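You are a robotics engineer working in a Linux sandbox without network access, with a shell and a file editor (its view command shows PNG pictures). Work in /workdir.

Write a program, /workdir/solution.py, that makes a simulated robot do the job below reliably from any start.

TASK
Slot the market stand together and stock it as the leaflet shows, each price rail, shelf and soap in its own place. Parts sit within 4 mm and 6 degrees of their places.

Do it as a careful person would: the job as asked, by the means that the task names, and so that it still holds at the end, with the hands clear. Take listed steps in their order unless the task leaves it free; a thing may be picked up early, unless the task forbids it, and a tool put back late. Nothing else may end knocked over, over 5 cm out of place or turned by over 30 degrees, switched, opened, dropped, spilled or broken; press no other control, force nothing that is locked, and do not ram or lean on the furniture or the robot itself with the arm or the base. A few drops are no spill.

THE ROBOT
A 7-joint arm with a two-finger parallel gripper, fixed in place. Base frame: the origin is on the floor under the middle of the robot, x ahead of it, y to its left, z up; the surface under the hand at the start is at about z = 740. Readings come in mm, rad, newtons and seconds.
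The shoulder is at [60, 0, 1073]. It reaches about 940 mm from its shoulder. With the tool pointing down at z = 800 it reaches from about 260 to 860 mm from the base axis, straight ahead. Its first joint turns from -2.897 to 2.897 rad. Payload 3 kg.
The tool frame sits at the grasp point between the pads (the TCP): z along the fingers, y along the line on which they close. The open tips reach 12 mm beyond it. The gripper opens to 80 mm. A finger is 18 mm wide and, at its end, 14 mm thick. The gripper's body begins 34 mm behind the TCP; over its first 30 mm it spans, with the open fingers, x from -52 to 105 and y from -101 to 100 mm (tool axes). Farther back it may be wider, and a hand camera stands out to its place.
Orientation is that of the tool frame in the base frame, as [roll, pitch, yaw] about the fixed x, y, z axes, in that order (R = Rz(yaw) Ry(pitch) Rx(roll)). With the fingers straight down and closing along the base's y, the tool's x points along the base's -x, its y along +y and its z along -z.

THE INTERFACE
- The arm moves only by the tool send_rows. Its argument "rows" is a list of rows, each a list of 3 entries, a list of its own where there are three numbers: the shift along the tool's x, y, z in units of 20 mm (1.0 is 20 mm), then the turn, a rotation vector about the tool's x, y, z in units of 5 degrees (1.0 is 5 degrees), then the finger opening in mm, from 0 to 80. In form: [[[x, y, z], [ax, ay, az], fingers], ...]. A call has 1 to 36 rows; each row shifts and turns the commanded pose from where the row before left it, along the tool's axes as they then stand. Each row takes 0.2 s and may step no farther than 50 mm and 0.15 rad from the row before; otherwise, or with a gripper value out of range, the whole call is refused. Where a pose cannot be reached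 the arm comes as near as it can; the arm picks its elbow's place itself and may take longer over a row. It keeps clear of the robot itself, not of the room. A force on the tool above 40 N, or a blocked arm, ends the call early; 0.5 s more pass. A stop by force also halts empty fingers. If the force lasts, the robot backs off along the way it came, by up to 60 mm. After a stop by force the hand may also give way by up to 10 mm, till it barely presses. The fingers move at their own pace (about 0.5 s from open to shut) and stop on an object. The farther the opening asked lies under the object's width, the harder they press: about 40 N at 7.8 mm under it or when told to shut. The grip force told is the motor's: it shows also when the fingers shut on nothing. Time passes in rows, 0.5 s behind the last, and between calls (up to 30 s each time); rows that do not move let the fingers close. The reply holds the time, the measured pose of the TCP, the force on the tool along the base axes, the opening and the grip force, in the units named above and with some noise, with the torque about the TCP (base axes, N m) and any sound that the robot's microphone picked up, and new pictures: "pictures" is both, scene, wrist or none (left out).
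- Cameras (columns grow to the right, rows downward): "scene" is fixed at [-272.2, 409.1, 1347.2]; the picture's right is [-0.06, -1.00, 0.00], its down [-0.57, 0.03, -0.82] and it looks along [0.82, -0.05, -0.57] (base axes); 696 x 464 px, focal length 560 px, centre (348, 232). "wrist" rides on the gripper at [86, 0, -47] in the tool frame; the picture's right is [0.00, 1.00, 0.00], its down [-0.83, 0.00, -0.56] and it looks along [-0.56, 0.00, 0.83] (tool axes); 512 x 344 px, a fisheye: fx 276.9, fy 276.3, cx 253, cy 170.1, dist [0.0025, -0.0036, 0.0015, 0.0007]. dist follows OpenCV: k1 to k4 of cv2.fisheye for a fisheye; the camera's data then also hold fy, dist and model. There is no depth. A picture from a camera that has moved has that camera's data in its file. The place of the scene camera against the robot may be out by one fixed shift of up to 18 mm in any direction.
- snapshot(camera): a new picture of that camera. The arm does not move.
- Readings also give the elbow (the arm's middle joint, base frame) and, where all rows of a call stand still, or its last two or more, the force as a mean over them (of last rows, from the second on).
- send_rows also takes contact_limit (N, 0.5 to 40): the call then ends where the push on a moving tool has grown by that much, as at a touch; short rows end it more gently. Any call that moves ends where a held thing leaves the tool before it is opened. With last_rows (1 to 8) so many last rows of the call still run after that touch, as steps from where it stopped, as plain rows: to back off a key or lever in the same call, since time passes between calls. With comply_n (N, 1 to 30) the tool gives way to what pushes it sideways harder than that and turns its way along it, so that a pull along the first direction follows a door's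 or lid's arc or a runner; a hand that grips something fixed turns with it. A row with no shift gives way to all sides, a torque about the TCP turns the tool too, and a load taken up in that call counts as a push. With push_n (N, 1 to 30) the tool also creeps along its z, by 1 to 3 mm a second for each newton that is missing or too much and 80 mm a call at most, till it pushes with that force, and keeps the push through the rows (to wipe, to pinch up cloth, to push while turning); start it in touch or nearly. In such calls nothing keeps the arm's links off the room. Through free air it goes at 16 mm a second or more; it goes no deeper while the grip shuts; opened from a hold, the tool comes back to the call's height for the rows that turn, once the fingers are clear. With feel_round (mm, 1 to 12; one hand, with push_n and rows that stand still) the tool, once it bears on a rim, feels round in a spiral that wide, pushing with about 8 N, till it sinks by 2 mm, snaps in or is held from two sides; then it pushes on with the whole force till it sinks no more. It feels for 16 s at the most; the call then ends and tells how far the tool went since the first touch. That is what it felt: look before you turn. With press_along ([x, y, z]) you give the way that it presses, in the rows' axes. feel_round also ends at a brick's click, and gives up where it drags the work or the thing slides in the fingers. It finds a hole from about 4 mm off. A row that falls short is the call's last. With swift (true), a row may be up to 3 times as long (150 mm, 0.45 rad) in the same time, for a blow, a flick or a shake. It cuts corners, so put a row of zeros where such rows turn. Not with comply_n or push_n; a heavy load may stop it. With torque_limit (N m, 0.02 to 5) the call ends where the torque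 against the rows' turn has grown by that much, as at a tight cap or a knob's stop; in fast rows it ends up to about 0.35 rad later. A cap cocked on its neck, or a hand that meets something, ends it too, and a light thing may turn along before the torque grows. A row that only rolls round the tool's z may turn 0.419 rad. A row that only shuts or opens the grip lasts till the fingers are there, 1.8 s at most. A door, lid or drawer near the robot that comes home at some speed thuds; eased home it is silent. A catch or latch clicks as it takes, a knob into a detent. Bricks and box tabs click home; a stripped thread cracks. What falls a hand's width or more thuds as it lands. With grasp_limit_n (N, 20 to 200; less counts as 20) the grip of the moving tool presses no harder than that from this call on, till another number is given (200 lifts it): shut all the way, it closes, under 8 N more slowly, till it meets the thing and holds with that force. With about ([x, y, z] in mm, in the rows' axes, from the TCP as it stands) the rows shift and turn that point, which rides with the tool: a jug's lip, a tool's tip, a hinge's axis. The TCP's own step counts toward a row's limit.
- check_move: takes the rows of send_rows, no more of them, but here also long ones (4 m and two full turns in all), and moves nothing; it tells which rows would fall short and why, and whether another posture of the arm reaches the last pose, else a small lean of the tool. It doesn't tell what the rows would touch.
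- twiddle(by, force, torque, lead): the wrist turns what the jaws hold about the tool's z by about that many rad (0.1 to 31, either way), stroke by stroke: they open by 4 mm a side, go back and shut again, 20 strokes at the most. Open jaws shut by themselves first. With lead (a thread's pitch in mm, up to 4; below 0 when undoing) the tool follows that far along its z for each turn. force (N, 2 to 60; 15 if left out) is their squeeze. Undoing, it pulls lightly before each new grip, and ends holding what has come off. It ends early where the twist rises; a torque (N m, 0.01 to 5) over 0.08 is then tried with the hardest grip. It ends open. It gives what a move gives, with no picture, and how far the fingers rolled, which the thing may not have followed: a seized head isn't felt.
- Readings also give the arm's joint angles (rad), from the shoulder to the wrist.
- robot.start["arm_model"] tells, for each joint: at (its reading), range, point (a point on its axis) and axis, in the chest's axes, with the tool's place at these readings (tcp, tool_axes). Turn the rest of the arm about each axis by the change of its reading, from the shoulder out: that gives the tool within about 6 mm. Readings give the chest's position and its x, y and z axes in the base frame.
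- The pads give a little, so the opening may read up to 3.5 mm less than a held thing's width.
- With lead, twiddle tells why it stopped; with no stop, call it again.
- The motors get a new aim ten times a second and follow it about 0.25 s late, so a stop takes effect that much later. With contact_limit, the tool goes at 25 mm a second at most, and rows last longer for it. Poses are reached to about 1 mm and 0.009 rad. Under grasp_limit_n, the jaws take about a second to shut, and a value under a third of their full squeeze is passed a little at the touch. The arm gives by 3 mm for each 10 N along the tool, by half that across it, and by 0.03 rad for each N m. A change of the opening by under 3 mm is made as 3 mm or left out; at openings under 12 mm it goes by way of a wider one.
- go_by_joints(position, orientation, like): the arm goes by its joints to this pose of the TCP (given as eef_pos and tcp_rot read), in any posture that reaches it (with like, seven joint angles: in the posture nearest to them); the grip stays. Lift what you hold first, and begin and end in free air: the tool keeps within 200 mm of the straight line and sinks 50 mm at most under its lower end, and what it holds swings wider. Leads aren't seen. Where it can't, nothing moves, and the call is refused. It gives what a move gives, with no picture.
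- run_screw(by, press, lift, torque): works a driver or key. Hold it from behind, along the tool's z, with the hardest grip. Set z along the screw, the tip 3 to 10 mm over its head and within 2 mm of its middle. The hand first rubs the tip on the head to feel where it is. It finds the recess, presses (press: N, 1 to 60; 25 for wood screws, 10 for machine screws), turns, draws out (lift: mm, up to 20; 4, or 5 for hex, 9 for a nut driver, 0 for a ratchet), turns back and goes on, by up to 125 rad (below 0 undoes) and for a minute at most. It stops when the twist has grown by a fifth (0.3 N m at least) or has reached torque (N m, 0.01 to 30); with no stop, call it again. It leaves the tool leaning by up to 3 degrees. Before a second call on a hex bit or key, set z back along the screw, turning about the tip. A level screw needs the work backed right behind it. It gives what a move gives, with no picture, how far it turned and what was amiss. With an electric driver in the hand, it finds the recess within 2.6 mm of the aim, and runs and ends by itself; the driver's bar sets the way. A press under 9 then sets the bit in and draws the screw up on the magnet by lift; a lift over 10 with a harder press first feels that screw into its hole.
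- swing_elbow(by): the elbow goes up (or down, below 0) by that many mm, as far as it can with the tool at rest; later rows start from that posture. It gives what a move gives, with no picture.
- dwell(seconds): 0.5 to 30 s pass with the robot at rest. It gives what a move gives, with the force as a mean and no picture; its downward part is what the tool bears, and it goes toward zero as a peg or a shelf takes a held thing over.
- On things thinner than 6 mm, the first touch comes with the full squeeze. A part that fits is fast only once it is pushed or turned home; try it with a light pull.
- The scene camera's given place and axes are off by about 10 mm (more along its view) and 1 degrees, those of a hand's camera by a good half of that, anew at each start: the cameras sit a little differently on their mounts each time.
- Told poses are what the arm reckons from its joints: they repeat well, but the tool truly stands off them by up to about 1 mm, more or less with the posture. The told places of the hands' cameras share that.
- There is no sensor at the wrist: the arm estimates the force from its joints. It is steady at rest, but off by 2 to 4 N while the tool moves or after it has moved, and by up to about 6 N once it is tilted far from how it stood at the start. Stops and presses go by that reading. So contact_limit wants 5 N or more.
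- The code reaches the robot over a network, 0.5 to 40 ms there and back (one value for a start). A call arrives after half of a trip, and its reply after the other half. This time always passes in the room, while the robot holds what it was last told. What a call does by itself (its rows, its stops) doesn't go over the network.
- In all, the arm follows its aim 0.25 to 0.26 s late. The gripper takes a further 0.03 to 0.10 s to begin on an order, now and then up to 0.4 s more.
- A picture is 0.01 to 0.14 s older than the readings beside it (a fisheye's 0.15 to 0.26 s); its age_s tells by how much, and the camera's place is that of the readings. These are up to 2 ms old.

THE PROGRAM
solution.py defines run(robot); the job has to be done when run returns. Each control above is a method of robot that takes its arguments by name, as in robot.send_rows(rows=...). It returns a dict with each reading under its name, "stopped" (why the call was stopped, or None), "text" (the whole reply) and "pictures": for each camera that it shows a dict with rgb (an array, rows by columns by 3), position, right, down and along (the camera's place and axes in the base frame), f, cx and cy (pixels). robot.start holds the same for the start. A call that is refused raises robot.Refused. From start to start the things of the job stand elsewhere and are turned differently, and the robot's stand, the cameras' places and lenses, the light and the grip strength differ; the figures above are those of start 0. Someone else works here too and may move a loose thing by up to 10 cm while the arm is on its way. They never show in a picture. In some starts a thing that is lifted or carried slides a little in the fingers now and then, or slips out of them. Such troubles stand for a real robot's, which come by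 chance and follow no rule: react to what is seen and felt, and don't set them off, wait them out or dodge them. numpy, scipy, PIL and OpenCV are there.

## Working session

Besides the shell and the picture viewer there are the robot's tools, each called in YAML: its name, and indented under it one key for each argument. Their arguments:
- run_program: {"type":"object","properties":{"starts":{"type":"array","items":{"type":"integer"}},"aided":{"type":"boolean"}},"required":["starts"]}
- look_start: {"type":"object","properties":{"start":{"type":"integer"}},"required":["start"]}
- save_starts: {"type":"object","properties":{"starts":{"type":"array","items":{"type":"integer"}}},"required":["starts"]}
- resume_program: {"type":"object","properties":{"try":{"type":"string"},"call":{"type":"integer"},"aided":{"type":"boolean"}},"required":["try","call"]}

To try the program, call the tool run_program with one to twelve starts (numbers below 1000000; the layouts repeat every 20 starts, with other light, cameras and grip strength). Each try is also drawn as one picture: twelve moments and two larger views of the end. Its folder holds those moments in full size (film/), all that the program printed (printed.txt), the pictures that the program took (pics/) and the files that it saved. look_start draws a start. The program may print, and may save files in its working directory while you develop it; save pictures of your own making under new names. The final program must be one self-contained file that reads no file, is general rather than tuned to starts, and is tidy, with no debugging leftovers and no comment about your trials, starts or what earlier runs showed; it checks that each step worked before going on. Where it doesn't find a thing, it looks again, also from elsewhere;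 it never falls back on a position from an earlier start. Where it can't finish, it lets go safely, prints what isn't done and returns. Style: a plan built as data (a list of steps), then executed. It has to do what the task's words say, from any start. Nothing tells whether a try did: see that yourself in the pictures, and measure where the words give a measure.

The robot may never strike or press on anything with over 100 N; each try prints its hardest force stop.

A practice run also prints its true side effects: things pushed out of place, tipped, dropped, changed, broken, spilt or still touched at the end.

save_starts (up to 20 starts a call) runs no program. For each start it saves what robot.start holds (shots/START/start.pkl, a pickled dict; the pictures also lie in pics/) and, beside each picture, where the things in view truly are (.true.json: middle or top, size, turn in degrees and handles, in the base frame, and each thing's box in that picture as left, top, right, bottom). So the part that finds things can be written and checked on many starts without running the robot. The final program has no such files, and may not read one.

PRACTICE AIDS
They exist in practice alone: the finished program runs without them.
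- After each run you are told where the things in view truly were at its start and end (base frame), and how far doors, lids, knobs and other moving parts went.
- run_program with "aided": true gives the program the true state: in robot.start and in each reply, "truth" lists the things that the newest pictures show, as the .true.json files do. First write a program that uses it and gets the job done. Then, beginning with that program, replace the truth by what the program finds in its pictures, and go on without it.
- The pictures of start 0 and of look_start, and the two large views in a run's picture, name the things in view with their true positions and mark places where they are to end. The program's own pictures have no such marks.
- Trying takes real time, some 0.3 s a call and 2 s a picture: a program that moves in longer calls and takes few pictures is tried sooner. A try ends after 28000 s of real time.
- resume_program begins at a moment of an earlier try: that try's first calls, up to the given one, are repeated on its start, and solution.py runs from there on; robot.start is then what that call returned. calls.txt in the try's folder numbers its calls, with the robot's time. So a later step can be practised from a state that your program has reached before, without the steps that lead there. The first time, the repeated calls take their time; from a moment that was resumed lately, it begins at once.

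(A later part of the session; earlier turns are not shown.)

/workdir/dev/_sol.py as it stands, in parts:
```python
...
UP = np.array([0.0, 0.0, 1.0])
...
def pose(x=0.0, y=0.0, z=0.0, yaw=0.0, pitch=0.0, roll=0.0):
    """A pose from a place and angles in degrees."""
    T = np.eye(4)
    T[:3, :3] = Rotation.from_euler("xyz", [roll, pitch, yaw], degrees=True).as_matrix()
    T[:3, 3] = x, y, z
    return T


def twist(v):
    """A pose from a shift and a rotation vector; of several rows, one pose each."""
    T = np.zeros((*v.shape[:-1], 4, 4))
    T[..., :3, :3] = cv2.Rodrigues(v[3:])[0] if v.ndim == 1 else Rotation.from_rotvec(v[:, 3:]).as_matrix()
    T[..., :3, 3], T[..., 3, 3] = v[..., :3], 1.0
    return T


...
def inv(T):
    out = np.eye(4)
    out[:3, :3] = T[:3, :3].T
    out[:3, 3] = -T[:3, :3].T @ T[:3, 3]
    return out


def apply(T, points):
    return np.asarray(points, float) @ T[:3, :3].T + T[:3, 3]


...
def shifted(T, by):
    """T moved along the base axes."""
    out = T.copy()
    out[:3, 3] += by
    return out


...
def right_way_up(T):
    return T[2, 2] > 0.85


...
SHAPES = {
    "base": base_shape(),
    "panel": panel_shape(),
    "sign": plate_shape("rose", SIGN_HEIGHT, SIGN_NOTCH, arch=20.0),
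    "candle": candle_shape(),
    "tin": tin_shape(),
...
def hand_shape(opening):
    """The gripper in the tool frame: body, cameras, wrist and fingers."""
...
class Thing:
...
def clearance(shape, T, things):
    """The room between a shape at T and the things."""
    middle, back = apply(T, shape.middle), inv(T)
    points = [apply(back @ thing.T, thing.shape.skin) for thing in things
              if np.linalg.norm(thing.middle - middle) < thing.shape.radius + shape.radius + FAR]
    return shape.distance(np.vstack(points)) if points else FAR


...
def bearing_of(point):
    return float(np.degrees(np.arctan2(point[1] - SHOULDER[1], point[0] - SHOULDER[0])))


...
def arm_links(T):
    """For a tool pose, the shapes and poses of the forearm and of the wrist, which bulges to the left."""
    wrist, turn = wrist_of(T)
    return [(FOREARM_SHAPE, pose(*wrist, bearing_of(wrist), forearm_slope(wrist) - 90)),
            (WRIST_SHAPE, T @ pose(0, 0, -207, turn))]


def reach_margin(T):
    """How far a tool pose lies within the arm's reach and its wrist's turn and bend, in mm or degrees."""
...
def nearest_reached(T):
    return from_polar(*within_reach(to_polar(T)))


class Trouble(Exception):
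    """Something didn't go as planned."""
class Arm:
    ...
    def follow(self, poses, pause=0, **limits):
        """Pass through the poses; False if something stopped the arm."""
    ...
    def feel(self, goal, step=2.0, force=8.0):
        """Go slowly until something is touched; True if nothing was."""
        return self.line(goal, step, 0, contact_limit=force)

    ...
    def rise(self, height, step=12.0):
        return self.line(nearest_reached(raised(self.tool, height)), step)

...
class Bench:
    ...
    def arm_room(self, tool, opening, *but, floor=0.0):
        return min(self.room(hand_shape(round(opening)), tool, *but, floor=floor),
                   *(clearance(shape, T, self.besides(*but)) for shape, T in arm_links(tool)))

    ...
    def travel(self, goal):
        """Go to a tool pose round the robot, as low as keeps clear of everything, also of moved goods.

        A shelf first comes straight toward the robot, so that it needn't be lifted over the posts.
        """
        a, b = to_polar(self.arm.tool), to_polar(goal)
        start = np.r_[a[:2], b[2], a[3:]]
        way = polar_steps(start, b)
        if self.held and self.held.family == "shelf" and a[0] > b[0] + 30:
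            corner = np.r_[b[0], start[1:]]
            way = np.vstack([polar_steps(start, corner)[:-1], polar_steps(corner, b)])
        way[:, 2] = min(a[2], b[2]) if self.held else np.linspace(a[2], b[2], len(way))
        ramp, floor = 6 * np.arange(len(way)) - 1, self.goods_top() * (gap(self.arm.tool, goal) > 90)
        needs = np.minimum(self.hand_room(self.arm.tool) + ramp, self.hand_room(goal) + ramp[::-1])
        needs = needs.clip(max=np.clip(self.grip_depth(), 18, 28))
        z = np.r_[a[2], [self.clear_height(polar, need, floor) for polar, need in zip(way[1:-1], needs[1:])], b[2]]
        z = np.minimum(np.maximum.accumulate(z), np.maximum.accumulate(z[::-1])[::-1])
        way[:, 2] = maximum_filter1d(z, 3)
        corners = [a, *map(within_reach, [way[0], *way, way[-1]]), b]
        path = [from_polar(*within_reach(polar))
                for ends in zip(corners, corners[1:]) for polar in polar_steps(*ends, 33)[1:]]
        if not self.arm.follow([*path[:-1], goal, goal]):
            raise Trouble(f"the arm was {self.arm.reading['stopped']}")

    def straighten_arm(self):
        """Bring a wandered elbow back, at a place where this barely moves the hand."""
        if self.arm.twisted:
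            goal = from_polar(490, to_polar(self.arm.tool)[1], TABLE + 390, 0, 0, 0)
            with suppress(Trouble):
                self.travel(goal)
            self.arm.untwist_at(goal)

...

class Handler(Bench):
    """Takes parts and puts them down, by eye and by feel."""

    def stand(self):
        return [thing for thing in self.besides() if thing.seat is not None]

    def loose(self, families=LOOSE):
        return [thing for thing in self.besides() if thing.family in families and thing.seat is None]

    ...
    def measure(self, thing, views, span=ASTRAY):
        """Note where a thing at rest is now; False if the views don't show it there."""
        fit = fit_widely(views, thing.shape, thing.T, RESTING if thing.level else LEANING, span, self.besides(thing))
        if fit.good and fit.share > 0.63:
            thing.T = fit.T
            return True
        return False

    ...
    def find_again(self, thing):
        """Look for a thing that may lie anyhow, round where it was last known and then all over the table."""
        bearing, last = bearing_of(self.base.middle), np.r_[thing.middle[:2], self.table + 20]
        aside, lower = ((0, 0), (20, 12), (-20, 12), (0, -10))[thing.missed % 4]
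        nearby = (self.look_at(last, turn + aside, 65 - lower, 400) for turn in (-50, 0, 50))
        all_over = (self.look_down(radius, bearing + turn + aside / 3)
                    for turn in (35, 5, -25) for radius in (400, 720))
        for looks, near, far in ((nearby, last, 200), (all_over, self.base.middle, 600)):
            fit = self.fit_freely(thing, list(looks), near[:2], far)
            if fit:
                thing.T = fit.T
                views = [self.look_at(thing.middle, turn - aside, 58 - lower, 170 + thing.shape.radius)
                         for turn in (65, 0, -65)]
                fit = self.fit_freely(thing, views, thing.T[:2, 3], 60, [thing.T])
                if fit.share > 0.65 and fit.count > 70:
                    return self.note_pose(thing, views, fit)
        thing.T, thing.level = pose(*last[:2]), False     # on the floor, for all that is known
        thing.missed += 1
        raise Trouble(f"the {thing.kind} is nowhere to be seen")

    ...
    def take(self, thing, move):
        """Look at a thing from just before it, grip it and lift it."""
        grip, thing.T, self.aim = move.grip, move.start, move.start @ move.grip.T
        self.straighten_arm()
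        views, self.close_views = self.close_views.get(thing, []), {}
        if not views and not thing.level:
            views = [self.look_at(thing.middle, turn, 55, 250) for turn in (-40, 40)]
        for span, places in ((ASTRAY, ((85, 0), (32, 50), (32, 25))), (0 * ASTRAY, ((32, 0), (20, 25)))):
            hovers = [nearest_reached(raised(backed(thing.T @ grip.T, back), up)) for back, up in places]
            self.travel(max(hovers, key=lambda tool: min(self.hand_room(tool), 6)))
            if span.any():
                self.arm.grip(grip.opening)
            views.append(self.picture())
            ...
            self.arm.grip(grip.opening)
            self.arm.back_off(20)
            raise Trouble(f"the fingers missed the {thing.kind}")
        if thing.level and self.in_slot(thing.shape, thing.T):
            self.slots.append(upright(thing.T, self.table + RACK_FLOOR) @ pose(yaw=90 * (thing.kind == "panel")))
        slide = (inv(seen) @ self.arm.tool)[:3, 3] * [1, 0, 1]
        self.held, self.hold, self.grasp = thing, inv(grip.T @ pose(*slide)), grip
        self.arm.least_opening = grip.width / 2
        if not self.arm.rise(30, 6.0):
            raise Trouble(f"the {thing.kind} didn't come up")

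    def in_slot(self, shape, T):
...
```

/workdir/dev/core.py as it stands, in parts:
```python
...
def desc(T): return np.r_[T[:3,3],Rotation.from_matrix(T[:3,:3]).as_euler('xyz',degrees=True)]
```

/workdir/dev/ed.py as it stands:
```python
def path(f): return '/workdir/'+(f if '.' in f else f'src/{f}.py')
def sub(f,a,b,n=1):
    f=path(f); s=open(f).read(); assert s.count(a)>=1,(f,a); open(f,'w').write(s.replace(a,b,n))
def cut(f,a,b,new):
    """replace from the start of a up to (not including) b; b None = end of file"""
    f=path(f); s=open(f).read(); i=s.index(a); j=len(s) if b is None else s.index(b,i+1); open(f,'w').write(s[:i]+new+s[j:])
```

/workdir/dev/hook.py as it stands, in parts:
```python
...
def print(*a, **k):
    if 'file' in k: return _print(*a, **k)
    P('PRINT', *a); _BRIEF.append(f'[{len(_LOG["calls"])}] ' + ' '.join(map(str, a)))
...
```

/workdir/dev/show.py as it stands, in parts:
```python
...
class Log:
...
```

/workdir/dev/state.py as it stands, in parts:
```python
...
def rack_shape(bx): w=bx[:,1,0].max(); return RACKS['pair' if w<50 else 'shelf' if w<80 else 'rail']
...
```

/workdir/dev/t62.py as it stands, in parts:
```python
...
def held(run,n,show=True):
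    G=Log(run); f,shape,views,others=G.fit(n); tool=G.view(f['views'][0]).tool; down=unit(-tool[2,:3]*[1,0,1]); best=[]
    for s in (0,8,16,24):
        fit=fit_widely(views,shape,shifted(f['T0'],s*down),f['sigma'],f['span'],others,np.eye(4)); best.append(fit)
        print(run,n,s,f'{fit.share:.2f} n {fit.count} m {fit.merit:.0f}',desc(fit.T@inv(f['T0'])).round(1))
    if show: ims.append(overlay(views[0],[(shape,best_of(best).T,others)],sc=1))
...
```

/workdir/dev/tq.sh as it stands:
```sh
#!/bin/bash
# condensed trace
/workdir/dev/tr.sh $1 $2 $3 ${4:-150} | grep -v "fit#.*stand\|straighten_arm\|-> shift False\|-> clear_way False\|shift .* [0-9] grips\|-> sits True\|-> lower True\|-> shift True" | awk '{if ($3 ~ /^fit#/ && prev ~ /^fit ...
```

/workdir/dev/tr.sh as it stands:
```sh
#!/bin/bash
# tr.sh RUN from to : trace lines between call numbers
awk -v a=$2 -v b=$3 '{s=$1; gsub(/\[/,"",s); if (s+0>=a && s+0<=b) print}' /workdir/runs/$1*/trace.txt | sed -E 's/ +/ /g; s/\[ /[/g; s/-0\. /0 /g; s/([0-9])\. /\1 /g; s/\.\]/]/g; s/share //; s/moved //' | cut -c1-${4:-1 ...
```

```bash
cd /workdir/dev; cat t60.py | head -30; cat > t88.py <<'E'
from state import *
G=Log('027_start119'); L=G.L
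C=L['calls']
def tool(r): return pose(*r['eef_pos'],*np.degrees(r['tcp_rot'])[::-1])
f=L['fits'][70]; things=[Thing(k,SHAPES[k] if k!='rack' else rack_shape(bx),T) for k,T,bx in f['others']]
hold=inv(tool(C[394][2]))@f['T']; sh=SHAPES['soap shelf']
for c in (395,396):
    T=tool(C[c-1][2]); print('call',c+1,C[c][2]['stopped'],C[c][2]['force'],desc(tool(C[c][2])).round())
    for i,r in enumerate(C[c][1]['rows']):
        T=T@twist(np.r_[np.array(r[0])*20,np.radians(np.array(r[1])*5)])
        cs={t.kind:min(clearance(sh,T@hold,[t]),99) for t in things}; k=min(cs,key=cs.get)
        hs={t.kind:min(clearance(hand_shape(50),T,[t]),99) for t in things}; h=min(hs,key=hs.get)
        As={t.kind:min(min(clearance(s,A,[t]) for s,A in arm_links(T)),99) for t in things}; a=min(As,key=As.get)
        print(i+1,desc(T).round(),k,round(cs[k]),h,round(hs[h]),a,round(As[a]),round(reach_margin(T)))
for c in range(394,400): print(np.round(C[c][2].get('joint angles',0),2),C[c][2].get('elbow'))
E
python t88.py
```

```text
"""offline lost-thing search with the state at the time: t60.py [run:fit ...]"""
from state import *
import time
ims=[]
def at_fit(G,n):
    b=rebuild(G); f=G.L['fits'][n]
    b.things=[Thing(k,SHAPES[k] if k in SHAPES else rack_shape(bx),T) for k,T,bx in f['others']]; b.base=b.things[0]
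    th=Thing(f['name'],SHAPES[f['name']],f['T']); b.things.append(th)
    return b,th,[G.view(i) for i in f['views']],f
def test(run,n):
    G=Log(run); b,th,views,f=at_fit(G,n); t0=time.time()
    near=views[1].on_level(np.array([256.,172]),b.table+20)[:2]
    fit=b.fit_freely(th,views,near,200 if len(views)==3 else 600); t1=time.time()
    print(run,n,th.kind,f['views'],'old',desc(f['T']).round(),end=' ')
    if fit:
        sup=support([unexplained(v,b.besides(th),b.floor_in(v)) for v in views],th.shape,fit.T[None])[0]
        print('new',desc(fit.T).round(),f'{fit.share:.2f}',fit.count,f'sup {sup:.2f}',end=' ')
        v=max(views,key=lambda v:len(visible_edges(v,th.shape.shown_in(v,fit.T),fit.T,b.besides(th))[0]))
        ims.append(overlay(v,[(th.shape.shown_in(v,fit.T),fit.T,b.besides(th))],sc=1))
    print(f' {t1-t0:.1f}s',flush=True)
SHELF='021_start59:58 021_start59:64 021_start59:72 021_start64:59 021_start64:79 021_start64:96 021_start64:105 017_start49:47 017_start53:55 017_start57:56 015_start47:58 014_start44:54 014_start46:47 015_start51:56'
if __name__=='__main__':
    for a in sys.argv[1:] or SHELF.split(): test(a.split(':')[0],int(a.split(':')[1]))
    mont(ims,'/workdir/v/show.png',min(4,len(ims)),1)
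call 396 None [1.9, -0.9, -1.0] [433. 582. 907. 163.  -2. -18.]
1 [432. 583. 882. 163.  -2. -18.] soap rail 2 candle rail 8 base 30 50
2 [432. 583. 887. 163.  -2. -18.] candle rail 0 candle rail 8 base 30 50
3 [432. 583. 892. 163.  -2. -18.] candle rail -1 candle rail 8 base 30 50
4 [432. 583. 897. 163.  -2. -18.] candle rail -2 candle rail 8 base 30 49
5 [432. 583. 902. 163.  -2. -18.] candle rail -4 candle rail 9 base 30 49
6 [432. 583. 907. 163.  -2. -18.] candle rail -4 candle rail 12 base 30 49
7 [432. 583. 907. 163.  -2. -18.] candle rail -4 candle rail 12 base 30 49
call 397 stopped in row 26: the force on the tool passed its limit at 82 N (the readings are from after the stop); the commanded pose is now the measured one [0.6, 1.1, -0.9] [ 616.  395.  894.  175.  -15. -121.]
1 [433. 582. 938. 163.  -2. -18.] candle rail -4 base 30 base 30 46
2 [433. 582. 968. 163.  -2. -18.] candle rail -4 base 30 base 30 41
3 [433. 582. 998. 163.  -2. -18.] candle rail 11 base 30 base 30 35
4 [433. 582. 998. 163.  -2. -18.] candle rail 11 base 30 base 30 35
5 [445. 573. 998. 163.  -3. -24.] candle rail 9 base 30 base 30 36
6 [457. 564. 998. 164.  -4. -30.] panel 10 base 30 base 30 38
7 [469. 554. 998. 164.  -5. -35.] panel 25 base 30 base 30 39
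8 [474. 549. 983. 165.  -5. -38.] panel 26 base 30 base 30 43
9 [480. 544. 968. 165.  -5. -41.] panel 28 base 30 base 30 46
10 [492. 534. 958. 165.  -6. -47.] base 30 base 30 base 30 49
11 [503. 524. 948. 166.  -7. -53.] base 30 base 30 base 30 51
12 [514. 514. 948. 166.  -8. -59.] base 30 base 30 base 30 52
13 [524. 503. 948. 167.  -8. -64.] base 30 base 30 base 30 53
14 [535. 492. 948. 167.  -9. -70.] base 30 panel 26 base 30 53
15 [545. 481. 948. 168. -10. -76.] base 30 panel 23 base 30 53
16 [555. 470. 948. 168. -11. -82.] base 30 panel 20 base 30 53
17 [564. 458. 948. 169. -12. -88.] base 30 panel 29 base 30 53
18 [574. 447. 938. 169. -12. -93.] base 30 base 30 base 30 55
19 [583. 435. 928. 170. -13. -99.] base 30 panel 26 base 30 55
20 [ 591.  423.  918.  170.  -14. -105.] base 30 base 30 base 30 56
21 [ 596.  417.  903.  170.  -14. -108.] base 30 base 30 base 30 57
22 [ 600.  410.  888.  170.  -15. -111.] base 30 base 30 base 30 58
23 [ 608.  398.  888.  171.  -15. -116.] base 30 base 30 base 30 57
24 [ 616.  385.  878.  171.  -16. -122.] base 30 base 30 base 30 57
25 [ 624.  373.  878.  172.  -17. -128.] base 30 base 30 base 30 56
26 [ 631.  360.  878.  172.  -18. -134.] base 30 base 30 base 30 55
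27 [ 638.  347.  878.  173.  -18. -140.] base 30 base 30 base 30 55
28 [ 645.  334.  868.  173.  -19. -145.] base 30 base 30 base 30 54
29 [ 652.  320.  868.  174.  -20. -151.] base 30 base 30 base 30 54
30 [ 658.  307.  868.  174.  -21. -157.] base 30 base 30 base 30 54
31 [ 664.  293.  858.  175.  -22. -163.] candle 29 base 30 base 30 54
32 [ 669.  280.  858.  175.  -22. -169.] base 30 base 30 base 30 54
33 [ 674.  266.  858.  176.  -23. -174.] base 30 base 30 base 30 54
34 [679. 252. 848. 176. -24. 180.] candle 26 base 30 base 30 55
35 [684. 238. 848. 177. -25. 174.] candle 29 base 30 base 30 56
36 [688. 224. 848. 177. -25. 168.] base 30 base 30 base 30 58
[ 0.91  0.85  0.17  1.25 -0.24  1.34 -1.69] [227.0, 239.1, 1220.0]
[ 0.93  0.81  0.15  1.24 -0.21  1.39 -1.7 ] [221.0, 236.0, 1232.0]
[ 0.74  0.79 -0.17  1.32  0.11  1.32 -0.46] [277.0, 179.8, 1238.0]
[ 0.74  0.76 -0.17  1.31  0.1   1.35 -0.46] [274.0, 175.9, 1245.0]
[ 0.85  0.53 -0.26  2.09 -0.74  0.59 -1.07] [226.1, 157.1, 1306.1]
[ 0.85  0.53 -0.26  2.09 -0.74  0.59 -1.07] [226.1, 157.1, 1306.1]
```

```bash
cd /workdir/dev; grep -n "INJECT\|PRINT" ../runs/027_start115/trace.txt | cut -c1-170; tail -5 ../runs/027_start115/printed.txt | cut -c1-300; ls ../runs/027_start115
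```

```text
151:[301 474s]   INJECT ('tin shelf', 0.7) 11 18
152:[303 479s] PRINT tin shelf: it has slipped out of the fingers
357:[704 1050s]   INJECT ('tin', 0.7) 16 26
359:[706 1057s] PRINT tin: it has slipped out of the fingers
432:[870 1341s] PRINT tin: the tin isn't where it was
456:[925 1484s] PRINT tin: the tin is nowhere to be seen
472:[942 1520s] PRINT tin: the arm fell short
490:[979 1614s] PRINT tin: the tin isn't where it was
508:[1010 1699s] PRINT tin: the tin isn't where it was
526:[1038 1789s] PRINT tin: the tin isn't where it was
544:[1066 1877s] PRINT tin: the tin isn't where it was
563:[1097 1970s] PRINT tin: the tin isn't where it was
582:[1128 2062s] PRINT tin: the tin isn't where it was
601:[1159 2152s] PRINT tin: the tin isn't where it was
603:[1160 2159s] PRINT Giving up: the tin can't be put in place
604:[1162 2165s] PRINT Not done: tin (pocket 3 of the lowest shelf)
[925] tin: the tin is nowhere to be seen
[942] tin: the arm fell short
[979] tin: the tin isn't where it was
[1162] Not done: tin (pocket 3 of the lowest shelf)
done 16/17 calls 1162 pics 240 real 3322s cpu 882s mem 1045
calls.txt
film
film.png
log.pkl
pics
printed.txt
shots.pkl
solution.py
trace.txt
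```

```bash
cd /workdir/dev; ./tq.sh 027_start115 704 1012 170 | grep -v "feel free\|grip (0" | cut -c1-150 | head -90
```

```text
[704  insert tin [-60 -65 60.4 0 0 0 ]
[704  INJECT ('tin', 0.7) 16 26
[705  !! None | heard: thud
[706  PRINT tin: it has slipped out of the fingers
[706  recover
[709  find_again tin
[720  fit#139 tin [v124,v125,v126] 0.83 n 166 [0.2 -0.1 0.3 -1.6 1.2 21.9]
[729  fit#142 tin [v127,v128,v129] 0.68 n 144 [0 0.2 -0.2 0.2 0.2 0 ]
[729  attempt tin
[729  take tin 7.0 grip[0 0 20 0 -15 90] [477.5 369.8 741.5 0 0 -44.9]->[511 452.6 802.1 0 0 -44.7]
[734  fit#146 tin [v130] 0.91 n 51 [0.8 0.5 0.2 0 0 0 ]
[737  fit#147 tin [v130,v131] 0.88 n 99 [0 -0.6 0.7 0 0 0 ]
[746  insert tin [-60 -65 60.4 0 0 0 ]
[750  fit#148 tin HELD [v132,v133] 0.92 n 54 [-1.3 -0.5 1 0 -0.9 0 ]
[754  fit#150 tin HELD [v134,v135] 0.97 n 65 [-0.5 -0.2 0.2 0 -1 0 ]
[754  lower [510.9 453.3 803 0.1 0 -44.8] 4.0
[769  sits tin [v136]
[769  attempt tin
[769  take tin 8.1 grip[0 0 20 0 -15 90] [373.5 394.4 741.8 0 0 -30.8]->[553.4 410.6 802.1 0 0 -44.8]
[774  fit#154 tin [v137] 0.75 n 42 [0.3 0.1 0.2 0 0 0 ]
[777  fit#155 tin [v137,v138] 0.80 n 90 [0.1 -0.4 0.4 0 0 -0.1]
[786  insert tin [0 -65 60.4 0 0 0 ]
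[790  fit#156 tin HELD [v139,v140] 0.90 n 52 [-1.3 -0.5 0.5 0 -0.2 0 ]
[794  fit#158 tin HELD [v141,v142] 0.96 n 65 [-0.8 -0.1 0.5 0 -1.3 0 ]
[794  lower [553.3 411 803 0 0 -44.6] 4.0
[799  feel TOUCH end-goal [0.4 0.1 3.4] F [-0.6, 0.5, -0.5]
[809  sits tin [v143]
[809  attempt tin
[809  clear_way tin [595.8 368 802.1 0 0 -44.8] 4 grips
[809  shift tin 220 grips
[809  take tin 23.1 grip[0 0 7 180 -52 0] [391.2 427.1 763.7 179.9 -0.4 166.3]->[332 414.5 764.9 180 -75 110 ]
[820  fit#162 tin [v144,v145,v146] 0.66 n 176 [0.4 0 -1.5 2.4 1.5 -0.6]
[823  fit#163 tin [v144,v145,v146,v147] 0.60 n 195 [-0.1 0.3 -0.1 -0.6 0.8 -0.3]
[823  find_again tin
[834  fit#164 tin [v148,v149,v150] 0.90 n 233 [0.1 0.1 0.1 0.3 -0.1 8 ]
[843  fit#167 tin [v151,v152,v153] 0.61 n 166 [-0.1 0.3 0.2 0.4 -0.3 10.7]
[861  fit#170 tin [v154,v155,v156,v157,v158,v159] 0.84 n 271 [0.1 -0.1 0.2 -0.2 -0.2 -8.8]
[870  fit#173 tin [v160,v161,v162] 0.65 n 176 [0 0.1 0.1 0.2 0 7.9]
[870  PRINT tin: the tin isn't where it was
[870  recover
[871  attempt tin
[871  clear_way tin [595.8 368 802.1 0 0 -44.8] 4 grips
[871  shift tin 220 grips
[871  take tin 23.7 grip[0 0 7 180 -52 180] [390.8 427 764.1 179.6 0.7 -3.7]->[332 414.5 764.9 -180 75 -70 ]
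[878  fit#176 tin [v160,v161,v162,v163] 0.59 n 211 [0.1 0.1 -0.1 -0.7 0.2 -0.1]
[878  find_again tin
[889  fit#177 tin [v164,v165,v166] 0.88 n 227 [-0.2 0 0.1 3.2 1.8 42.1]
[898  fit#180 tin [v167,v168,v169] 0.61 n 166 [0 -0.1 -0.1 -0.2 0.3 -22.3]
[916  fit#183 tin [v170,v171,v172,v173,v174,v175] 0.84 n 271 [-0.4 0.3 -0.7 0.1 0.4 -1 ]
[925  fit#186 tin [v176,v177,v178] 0.58 n 157 [0 0 0 0 0 -0.4]
[925  PRINT tin: the tin is nowhere to be seen
[925  recover
[926  attempt tin
[926  clear_way tin [595.8 368 802.1 0 0 -44.8] 4 grips
[926  shift tin 220 grips
[926  clear_way tin [595.8 368 802.1 0 0 -44.8] 220 grips
[926  find_again tin
[935  fit#189 tin [v179,v180,v181] 0.85 n 227 [0 0.1 -0.6 5.6 -3.2 5 ]
[942  !! None | out of reach, approached as far as the arm can: row 10 (row 10: joint 1, 7 at its end (1 is at the shoulder); short by 3.0 mm and 0.05
[942  PRINT tin: the arm fell short
[942  recover
[943  attempt tin
[943  clear_way tin [595.8 368 802.1 0 0 -44.8] 4 grips
[943  shift tin 220 grips
[943  take tin 27.0 grip[0 0 7 180 -52 0] [392 427.3 762.1 -179.7 -1 153 ]->[393.7 425.3 764.7 -145.3 -72.6 -146.6]
[956  fit#192 tin [v184,v185,v186] 0.63 n 168 [0.9 0.2 0.2 0.9 -0.7 -0.6]
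[959  fit#193 tin [v184,v185,v186,v187] 0.59 n 188 [-0.2 0.5 -0.1 1 0.8 -0.4]
[959  find_again tin
[970  fit#194 tin [v188,v189,v190] 0.87 n 235 [0.1 0.2 -0.5 5.8 -2.2 -3.3]
[979  fit#196 tin [v191,v192,v193] 0.66 n 182 [0.1 -0.1 0 -0.1 0 -1.3]
[979  PRINT tin: the tin isn't where it was
[979  recover
[980  attempt tin
[980  clear_way tin [595.8 368 802.1 0 0 -44.8] 4 grips
[980  shift tin 220 grips
[980  take tin 24.6 grip[0 0 7 180 23 0] [391.3 427.5 763.7 -179.9 -0.9 -2.8]->[331.5 414.3 764.9 139 70.1 -112.9]
[987  fit#199 tin [v191,v192,v193,v194] 0.64 n 237 [0.2 0.2 0.3 -0.5 0.2 -0.2]
[990  fit#200 tin [v191,v192,v193,v194,v195] 0.61 n 279 [0.2 0.1 0.4 0.6 0.2 -0.1]
[990  find_again tin
[1001  fit#201 tin [v196,v197,v198] 0.87 n 232 [0.4 0.3 -0.3 5.9 -2.7 11.2]
[1010  fit#203 tin [v199,v200,v201] 0.68 n 188 [0 0 0 0 0 0.7]
[1010  PRINT tin: the tin isn't where it was
[1010  recover
[1011  attempt tin
[1011  clear_way tin [595.8 368 802.1 0 0 -44.8] 4 grips
[1011  shift tin 220 grips
[1011  take tin 30.7 grip[0 0 7 180 -52 0] [391 427.6 763.9 180 0 177.7]->[330 429.2 764.9 180 -75 90 ]
```

```bash
cd /workdir/dev; python show.py 027_start115 s=1 c=3 v124 v127 v144 v146 v147 v161; python - <<'E'
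from state import *
G=Log('027_start115')
for k,T,_,_ in G.L['survey']:
    if k=='tin': print(desc(T).round())
E
grep -n "tin" ../runs/027_start115/trace.txt | sed -n 1,200p | grep -v "rail\|shelf" | head -12 | cut -c1-200
```

```text
[374. 393. 742.   0.  -0.   0.]
[204. 523. 742.   0.   0.  -0.]
[477. 370. 742.   0.   0.   0.]
8:[27 52s]  -> read_leaflet [[tin,soap,candle],[green,pink,blue]]
349:[687 1026s] attempt tin
350:[687 1026s]  take tin 6.8 grip[  0.   0.  20.   0. -15.  90.] [203.7 523.5 741.7   0.   -0.   74.7]->[511.  452.6 802.1   0.    0.  -44.7]
352:[692 1036s]   fit#137 tin  [v122] share 1.00 n 56 moved [ 0.7  1.5 -0.1 -0.  -0.   0. ]
353:[695 1039s]   fit#138 tin  [v122,v123] share 0.99 n 111 moved [-0.1  0.   0.2 -0.   0.   0. ]
356:[704 1050s]  insert tin [-60.  -65.   60.4   0.    0.    0. ]
357:[704 1050s]   INJECT ('tin', 0.7) 16 26
359:[706 1057s] PRINT tin: it has slipped out of the fingers
361:[709 1061s]  find_again tin
362:[720 1076s]   fit#139 tin  [v124,v125,v126] share 0.83 n 166 moved [ 0.2 -0.1  0.3 -1.6  1.2 21.9]
363:[720 1076s]   fit#140 tin  [v124,v125,v126] share 0.82 n 166 moved [-1.   0.4 -1.7  6.9  5.  -4.5]
364:[720 1076s]   fit#141 tin  [v124,v125,v126] share 0.56 n 111 moved [ -0.3  -0.    0.1   0.3 -15.4   2.2]
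```

View /workdir/v/show.png

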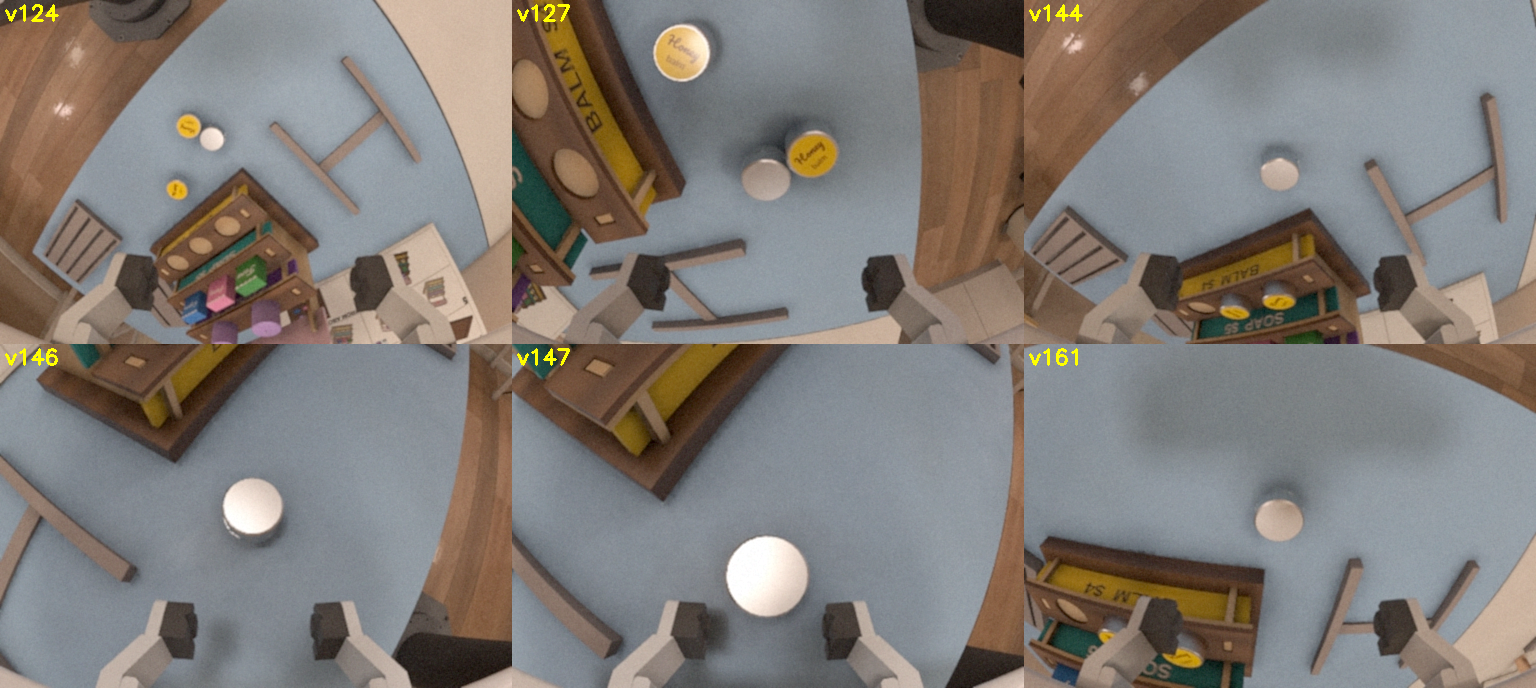

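```bash
cd /workdir; grep -n "under\|def shown_in" src/*.py | cut -c1-170; grep -n "def tin_shape" -A22 src/b_shapes.py; grep -n "def shown_in" -B2 -A12 src/b_shapes.py; grep -n "def cylinder" -A22 src/b_shapes.py
```

```text
src/a_geometry.py:6:Lengths are in mm; a pose is a 4 x 4 matrix; a part's origin is the middle of its underside.
src/b_shapes.py:31:    under: "Shape" = None             # what shows from below or when it lies on its rim, if that is something else
src/b_shapes.py:47:    def shown_in(self, view, T):
src/b_shapes.py:49:        return self.under if self.under and (lying or apply(inv(T), view.T[:3, 3])[2] < 0) else self
src/b_shapes.py:210:    return Shape(boxes, np.vstack(edges), paint, under=Shape(boxes, outer[lower], plain, colour="birch"))
src/d_search.py:156:    if not (shape.under and shape.under.paint):
src/d_search.py:163:        for side, facing in ((shape, slant > 0), (shape.under, slant < 0)):
src/h_hand.py:121:                     for side, roll in ((shape, 0), (shape.under, 180)) for z in (0, 14, 26, 42, 64, 100)]
242:def tin_shape():
243-    """Its metal mirrors what is round it; so the label shows, or the lid in a glare, and at times the body."""
244-    box, label = [(-18, -18, 0), (18, 18, 22.5)], disc(16.05, 22.7)
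245-    body = prism(circle(0, 17.6), 2, 0.8, 21.1, smooth=True)
246-    inside = np.vstack([level(circle(0, r, 14), 22) for r in (14, 11, 6)])
247-    variants = (Shape(box, label, colour="label"), Shape(box, disc(17.7, 21.6), colour="label"),
248-                Shape(box, np.vstack([label, body[body[:, 2, 2] < 0.5]])))
249-    return Shape(box, label, [("label", inside, 1.2), ("label", level(circle(0, 23, 16), 22), -1.0)],
250-                 True, "label", variants, Shape(box, np.vstack([label, body])), inside[:, None] + UP / 2)
251-
252-
253-def blot_shape():
254-    """Anything of a tin's size on the bare table."""
255-    inside, around = np.vstack([level(circle(0, r, 8), 16) for r in (5, 11)]), level(circle(0, 36, 16), 8)
256-    return Shape([(-18, -18, 0), (18, 18, 22)], NO_EDGES, [("known", inside, -1.0), ("known", around, 1.0)], True)
257-
258-
259-def leaflet_shape():
260-    """The board, about the middle of its view from above, which lies in the x-y plane."""
261-    rim = oblong(0, 0, 244 * PLAN_SCALE, 200 * PLAN_SCALE)
262-    ring = np.vstack([np.linspace(a, b, 8) for a, b in zip(rim, np.roll(rim, 1, 0))])
263-    edges = prism(rim, 2, -1, 0)
264-    edges = edges[edges[:, 2, 2] > 0.5]
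45-        return np.vstack([points, self.boxes.mean(1)])
46-
47:    def shown_in(self, view, T):
48-        lying = self.round and abs(T[2, 2]) < 0.5
49-        return self.under if self.under and (lying or apply(inv(T), view.T[:3, 3])[2] < 0) else self
50-
51-    def distance(self, points):
52-        """How near the nearest of the points comes; below zero if it is inside."""
53-        near = np.ascontiguousarray(points.T)
54-        near = near[:, (abs(near - self.middle[:, None]) < (self.high - self.middle + FAR)[:, None]).all(0)]
55-        if self.round:
56-            near = np.array([np.hypot(*near[:2]), 0 * near[0], near[2]])
57-        low, high = self.boxes.transpose(1, 2, 0)[..., None]
58-        out = np.array([np.maximum(a - p, p - b) for p, a, b in zip(near, low, high)])
59-        deepest = out.max(0).min(initial=FAR)
```

```bash
cd /workdir; sed -n '/^def visible_edges/,$p' src/c_camera.py
```

```text
def visible_edges(view, shape, T, others=(), slack=1.0):
    """The edge rows that show clearly in a view, and how near each one's neighbour edge is."""
    edges = shape.edges
    world = edges_at(edges, T)
    points = world[:, 0]
    sight = unit(view.T[:3, 3] - points)
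    facing = np.einsum("nk,njk->nj", sight, world[:, 2:4]) > 0
    pixels, normal = view.across(edges, T)
    widths = np.abs(np.einsum("njk,nk->nj", view.project(points[:, None] + world[:, 4:]) - pixels[:, None], normal))
    room = np.where(facing.all(1), widths.min(1), 99.0)
    keep = facing.any(1) & (room > 3.0) & view.inside(pixels, 5) & (abs((sight * world[:, 1]).sum(1)) < 0.97)
    index = np.flatnonzero(keep)
    column, row = np.round(pixels[index]).astype(int).T
    index = index[~view.hand_mask(slack)[row, column]]
    if len(shape.boxes) > 1:
        index = index[~view.hidden(points[index], shape, T, -0.25)]
    for other in others:
        index = index[~view.hidden(points[index], other.shape, other.T, slack)]
    return edges[index], room[index]


def match_edges(view, edges, room, T, reach, colour=None):
    """Look across each edge for the picture's nearest clear step, best one beside the thing's colour."""
    pixels, normal = view.across(edges, T)
    offsets = np.arange(-reach - 1, reach + 1.01, 0.5)
    lines = pixels[:, None] + offsets[None, :, None] * normal[:, None]
    profile = view.colours(lines)
    step = np.linalg.norm(profile[:, 2:] - profile[:, :-2], axis=-1)
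    left, middle, right = step[:, :-2], step[:, 1:-1], step[:, 2:]
    offsets = offsets[2:-2]
    peaks = (middle >= left) & (middle > right) & (abs(offsets) < np.maximum(room[:, None] * 0.6, 2))
    peaks = peaks * view.beside(colour, lines[:, 2:-2], normal[:, None])
    merit = peaks * np.sqrt(middle) * np.exp(-0.5 * (offsets / (0.8 * reach)) ** 2)
    best = np.arange(len(edges)), merit.argmax(1)
    left, middle, right = left[best], middle[best], right[best]
    offset = offsets[best[1]] + 0.25 * (left - right) / np.minimum(left - 2 * middle + right, -1e-6)
    floor = 2.0 + 0.015 * profile.mean((1, 2))
    weight = np.clip(middle / floor - 1, 0, 3) / 3 * peaks[best]
    return pixels + np.clip(offset, -reach, reach)[:, None] * normal, normal, weight


def solve(residuals, x, sigma, weight, scale):
    """A few robust Gauss-Newton steps on x, which is drawn toward zero by the prior sigma."""
    steps = np.minimum(sigma, np.tile([0.1] * 3 + [1e-3] * 3, len(x) // 6))
    r = residuals(x)
    J = np.stack([(residuals(x + h * e) - r) / h for h, e in zip(steps, np.eye(len(x)))], 1)
    dx = np.zeros(len(x))
    for spread in (2 * scale, scale, scale, scale, scale):
        w = weight / (1 + ((r + J @ dx) / spread) ** 2) ** 2 / max(1.0, scale) ** 2
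        information = J.T @ (J * w[:, None]) + np.diag(1 / sigma ** 2)
        dx = -np.linalg.solve(information, J.T @ (w * r) + x / sigma ** 2)
    return x + dx, r + J @ dx


@dataclass
class Fit:
    T: np.ndarray
    share: float          # of the edge points expected in view, those that were found
    count: int
    merit: float          # for comparing fits: the clear edge points found, less those missed

    @property
    def good(self):
        return self.share > 0.55 and self.count > 25


def best_of(fits):
    return max(fits, key=lambda fit: fit.merit)


def spread_of(x, y, z, roll, pitch, yaw):
    return np.r_[x, y, z, np.radians([roll, pitch, yaw])]


def pivot_of(shape, T):
    """An upright frame in the middle of a thing, square to it."""
    x, y, _ = T[:3, np.argmin(abs(T[2, :2]))]
    return pose(*apply(T, shape.middle), np.degrees(np.arctan2(y, x)))


def fit_edges(views, shape, T, sigma, others=(), reaches=REACHES, about=None, slack=1.0):
    """Refine the pose T, whose errors in the frame `about` are as large as sigma."""
    sides = [shape.shown_in(view, T) for view in views]
    if sides[0].variants:
        return best_of(fit_edges(views, variant, T, sigma, others, reaches, about) for variant in shape.variants)
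    about = pivot_of(shape, T) if about is None else about
    x, found, local = np.zeros(6), Fit(T, 0.0, 0, -np.inf), inv(about) @ T

    def placed(x):
        return about @ twist(x) @ local

    for turn, reach in enumerate(reaches):
        if turn < 3:
            shown = [visible_edges(v, side, placed(x), others, slack) for v, side in zip(views, sides)]
        matches = [(v, e[:, 0], *match_edges(v, e, room, placed(x), reach, side.colour))
                   for v, side, (e, room) in zip(views, sides, shown) if len(e)]
        if not matches:
            break
        weight = np.concatenate([m[-1] for m in matches])
        trust = np.concatenate([np.full(len(m[1]), m[0].trust) for m in matches])

        def residuals(x):
            return np.concatenate([((v.project(apply(placed(x), p)) - seen) * n).sum(1)
                                   for v, p, seen, n, _ in matches])

        x, r = solve(residuals, x, sigma, weight, reach / 2)
        hits = (abs(r) < 1.0) & (weight > 0)
        merit = trust @ np.where(hits, np.minimum(2 * weight, 1) - r ** 2 / 2, -1) - np.sum((x / sigma) ** 2) / 4
        found = Fit(placed(x), float(hits.mean()), int(hits.sum()), merit)
    return found


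def edge_strength(view, shape, T, others, poses):
    """For each of the poses near T, the sum of the picture's steps in colour across the edges."""
    shape = shape.shown_in(view, T)
    edges = visible_edges(view, shape, T, others)[0]
    edges = edges[::1 + len(edges) // 160]
    normal = view.across(edges, T)[1]
    pixels = view.project(apply_each(poses, edges[:, 0]))
    step = np.linalg.norm(view.colours(pixels + 2 * normal) - view.colours(pixels - 2 * normal), axis=-1)
    return np.where(view.inside(pixels), np.tanh(step / 12) * view.beside(shape.colour, pixels, normal), 0.4).sum(-1)


def fit_widely(views, shape, T, sigma, span, others=(), about=None):
    """Like fit_edges, where the pose T may also be out by as much as `span`."""
    about = pivot_of(shape, T) if about is None else about
    best = best_of(fit_edges(views, shape, T, sigma, others, reaches, about) for reaches in (REACHES, (2, 2, 2)))
    random = np.random.default_rng(0)
    for _ in range(3 * span.any()):
        steps = random.uniform(-1, 1, (2000, 6)) * (random.random((2000, 6)) < 0.6) * (span > 0)
        start = best.T if best.share > 0.4 else T
        poses = about @ twist(steps * span) @ inv(about) @ start
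        scores = sum(edge_strength(view, shape, start, others, poses) for view in views)
        fits, tried = [], np.zeros(6)
        for _ in range(4):
            scores[abs(steps - tried).max(1) < 0.2] = -1
            tried = steps[scores.argmax()]
            fits.append(fit_edges(views, shape, poses[scores.argmax()], sigma, others, about=about))
        better = best_of(fits)
        if better.merit > best.merit + 4:
            best = better
        elif best.good:
            break
    return best


def align(view, things, middle):
    """Correct a camera's mount so that its picture agrees with the things round `middle`."""
    edges = [edges_at(visible_edges(view, thing.shape, thing.T, [t for t in things if t is not thing])[0], thing.T)
             for thing in things if thing.shape.paint]
    everything = Shape(np.zeros((2, 3)), np.vstack(edges))
    fit = fit_widely([view], everything, np.eye(4), spread_of(15, 15, 15, 1, 1, 1), spread_of(50, 50, 0, 0, 0, 2),
                     about=pose(*middle))
    if fit.good:
        view.mount[:] = untwist(inv(view.told) @ inv(fit.T) @ view.T)


def calibrate(views, base_in_view, table, table_spread):
    """The camera's mount and the base's pose, from the base as each view alone shows it."""
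    shape, mount, T = SHAPES["base"], views[0].mount, base_in_view[0]
    T = upright(T, table)
    sigma = np.r_[spread_of(12, 12, 12, 1.5, 1.5, 1.5), spread_of(60, 60, table_spread, 0.05, 0.05, 5)]
    x = np.r_[mount, np.zeros(6)]
    for reach in (3, 2, 2):
        matches = []
        for view, seen_at in zip(views, base_in_view):
            edges, room = visible_edges(view, shape, seen_at, slack=12.0)
            matches.append((view, edges[:, 0], *match_edges(view, edges, room, seen_at, reach)))

        def residuals(x):
            mount[:] = x[:6]
            return np.concatenate([((v.project(apply(T @ twist(x[6:]), p)) - seen) * n).sum(1)
                                   for v, p, seen, n, _ in matches])

        weight = np.concatenate([m[-1] for m in matches])
        for scale in (30, 8, 2, 1) if reach == 3 else (1,):
            x = solve(residuals, x, sigma, weight, scale)[0]
        mount[:], base_in_view = x[:6], [T @ twist(x[6:])] * len(views)
    return base_in_view[0]
```

```bash
cd /workdir; sed -n '/^def unexplained/,/^def search_freely/p' src/d_search.py | head -110; sed -n 20,46p src/b_shapes.py; grep -n "def disc" -A8 src/b_shapes.py; grep -n "def beside" -A10 src/c_camera.py
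```

```text
def unexplained(view, things, floor):
    """The view with its colours faded where known things or the mask `floor` account for them.

    A tall thing may hide any colour.  The things and the table make the class "known".
    """
    masks = {thing: silhouette(view, thing) for thing in things}
    hiding = np.any([mask & (thing.shape.high[2] > 30) for thing, mask in masks.items()], 0)
    classes = {"known": np.where(np.any([*masks.values()], 0), np.uint8(255), view.classes["table"])}
    for colour, likely in view.classes.items():
        alike = [mask for thing, mask in masks.items()
                 if thing.kind == "leaflet" or any(paint[0] == colour for paint in thing.shape.paint)]
        accounted = np.any([floor & (colour in WOODS), *alike], 0)
        classes[colour] = np.maximum(likely * (1 - 0.65 * accounted), 60 * hiding).astype(np.uint8)
    view = copy.copy(view)
    view.classes = classes
    return view


def support(views, shape, poses):
    """For each pose, how well the views bear out a shape, each by the side of it that it shows."""
    if not (shape.under and shape.under.paint):
        outline = [(shape.colour, shape.edges[:, 0] - 1.2 * shape.edges[:, 2:4].sum(1), 1.0)]
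        return likeness(views, outline if shape.colour in COLOURS else shape.paint, poses)
    scores, weights = np.zeros((2, len(poses)))
    for view in views:
        slant = (unit(view.T[:3, 3] - poses[:, :3, 3]) * poses[:, :3, 2]).sum(1)
        weight = abs(slant) * sample(view, "table", apply_each(poses, shape.edges[::40, 0]))[1].mean(-1)
        for side, facing in ((shape, slant > 0), (shape.under, slant < 0)):
            scores[facing] += weight[facing] * likeness([view], side.paint, poses[facing])
        weights += weight
    return scores / (weights + 0.15)


def colour_cloud(views, colours, floor, random):
    """Points above the floor that have one of the colours in every view that shows them."""
    clouds, scores = [], []
    for view, colour in itertools.product(views, colours):
        pixels = np.argwhere(view.classes[colour] * view.free > 127)[:, ::-1]
        pixels = random.permutation(np.repeat(pixels, 8, 0))[:6000]
        clouds.append(view.on_level(pixels, floor + random.exponential(45, (len(pixels), 1))))
        hits, shown = np.sum([sample(other, colour, clouds[-1]) for other in views], 0)
        scores.append(hits / (shown + 0.5))
    return np.vstack(clouds)[np.concatenate(scores) > 0.42]


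def spanning(starts, ends, rolls):
    """Frames in the middle of pairs of points, with x along the line between them."""
    x, y, z = (ends - starts).T
    frames = twist(np.c_[(starts + ends) / 2, np.zeros_like(starts)])
    angles = np.c_[rolls, -np.arctan2(z, np.hypot(x, y)), np.arctan2(y, x)]
    frames[:, :3, :3] = Rotation.from_euler("xyz", angles).as_matrix()
    return frames


def search_freely(views, shape, floor, allowed, keep=6):
    """Boxes that fill a thing, points on its edges and coloured points on its faces.

    An edge row holds the point, the edge's direction, the normals of the two faces that
    meet there and a vector across each of these faces.
    """
    boxes: np.ndarray
    edges: np.ndarray
    paint: list = field(default_factory=list)
    round: bool = False
    colour: str = None                # beside every edge, if there is one such
    variants: tuple = ()              # shapes with other edges, where the light decides which ones show
    under: "Shape" = None             # what shows from below or when it lies on its rim, if that is something else
    marks: np.ndarray = None          # rows of a point that marks its top end, and plain points beside that

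    def __post_init__(self):
        self.boxes = np.array(self.boxes, float).reshape(-1, 2, 3)
        self.low, self.high = self.boxes[:, 0].min(0), self.boxes[:, 1].max(0)
        self.middle = (self.low + self.high) / 2
        self.radius = float(np.linalg.norm(self.high - self.middle))

    @cached_property
    def skin(self):
        points = np.vstack([box_skin(*box, max(5.0, self.radius / 30)) for box in self.boxes])
        if self.round:
            points[:, :2] = unit(points[:, :2]) * abs(points[:, :2]).max(1, keepdims=True)
        return np.vstack([points, self.boxes.mean(1)])

234:def disc(radius, z):
235-    """The edge round a flat patch of colour that faces up."""
236-    edges = prism(circle(0, radius), 2, 0, z, smooth=True)
237-    edges = edges[edges[:, 2, 2] > 0.5]
238-    edges[:, 3], edges[:, 4:] = UP, 6 * edges[:, 3:4]
239-    return edges
240-
241-
242-def tin_shape():
70:    def beside(self, colour, pixels, normal):
71-        """1 where the colour lies on either side of the pixels, much less where it doesn't."""
72-        if colour is None:
73-            return 1.0
74-        sides = [map_coordinates(self.classes[colour], np.moveaxis(side[..., ::-1], -1, 0), float, order=1)
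75-                 for side in (pixels + 1.5 * normal, pixels - 1.5 * normal)]
76-        return np.clip(0.15 + np.maximum(*sides) / 127, 0, 1)
77-
78-    def hidden(self, points, shape, T, grow):
79-        """Which points lie behind a shape whose boxes are grown by `grow`."""
80-        eye, local = apply(inv(T), self.T[:3, 3]), apply(inv(T), points)
```

```bash
cd /workdir/dev
cat > e40.py <<'E'
from ed import *
# an upturned tin shows fewer edges
sub('h_hand','''class Handler(Bench):''','''def shows(thing, fit):
    """Whether a fit can be trusted to show a thing; of an upturned tin's bare metal, fewer edges show."""
    upturned = thing.kind == "tin" and not right_way_up(fit.T)
    return fit.good and (fit.share > 0.64 or upturned and fit.count > 120)


class Handler(Bench):''')
sub('h_hand','if fit.good and fit.share > 0.63:','if shows(thing, fit):')
sub('h_hand','if fit.share > 0.65 and fit.count > 70:','if shows(thing, fit) and fit.count > 70:')
sub('h_hand','''        bearing, last = bearing_of(self.base.middle)''','''        self.straighten_arm()
        bearing, last = bearing_of(self.base.middle)''')
# lift on a slant
sub('h_hand','''        if not self.arm.rise(30, 6.0):
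            raise Trouble(f"the {thing.kind} didn't come up")
''','''        if not (self.arm.rise(30, 6.0) if thing.level else self.draw_out()):
            raise Trouble(f"the {thing.kind} didn't come up")

    def draw_out(self):
        """Lift a fallen part gently, first on a slant if it would catch under something; False if it is stuck."""
        def path(slant):
            return [*(shifted(self.arm.tool, slant * share) for share in (0.3, 0.65, 1)),
                    *(nearest_reached(shifted(self.arm.tool, slant + up * UP)) for up in (12, 24, 40, 60))]

        def room(slant):
            return sum(min(0.0, 1 + clearance(self.held.shape, tool @ self.hold, self.stand()))
                       + min(0.0, self.arm_room(tool, self.grasp.width, floor=-3.0)) for tool in path(slant))

        slants = [apply(pose(yaw=yaw), (out, 0, up)) for out in (0, 12, 30, 55) for up in (20, 6)
                  for yaw in range(0, 360, 30 if out else 360)]
        slant = max(slants, key=lambda slant: room(slant) - np.linalg.norm(slant[:2]) / 20)
        return all(self.arm.feel(tool, 5.0, 15.0) for tool in (path(slant)[2], path(slant)[4]))
''')
sub('f_bench','''        if not self.arm.follow([*path[:-1], goal, goal]):''','''        limits = {"contact_limit": 20.0} if self.held and not self.held.level else {}
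        if not self.arm.follow([*path[:-1], goal, goal], **limits):''')
E
grep -n "level" ../src/*.py | grep -v "on_level\|level(" | cut -c1-170
```

```text
../src/b_shapes.py:329:    level: bool = True            # whether its height and tilt are known from what it rests on
../src/h_hand.py:58:        fit = fit_widely(views, thing.shape, thing.T, RESTING if thing.level else LEANING, span, self.besides(thing))
../src/h_hand.py:116:        """Poses that a lost thing may have: lying anyhow, or level within a box."""
../src/h_hand.py:144:        thing.T, thing.level = pose(*last[:2]), False     # on the floor, for all that is known
../src/h_hand.py:153:        thing.level = bool(square.merit > fit.merit - 0.15 * abs(fit.merit) - 5)
../src/h_hand.py:154:        thing.T, self.close_views = square.T if thing.level else fit.T, {thing: views}
../src/h_hand.py:164:        if not views and not thing.level:
../src/h_hand.py:187:        if thing.level and self.in_slot(thing.shape, thing.T):
../src/h_hand.py:247:        """Stand the held part on something level, or in a slot."""
../src/h_hand.py:256:                thing.level = bool(right_way_up(spot) or not slotted)
../src/h_hand.py:271:        thing.T, thing.seat, thing.level = fit.T, None, False
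../src/i_job.py:212:                flat = thing.family == "shelf" and thing.level and right_way_up(thing.T)
../src/i_job.py:238:        for T in [thing.T] * thing.level + self.free_spots(thing):
```

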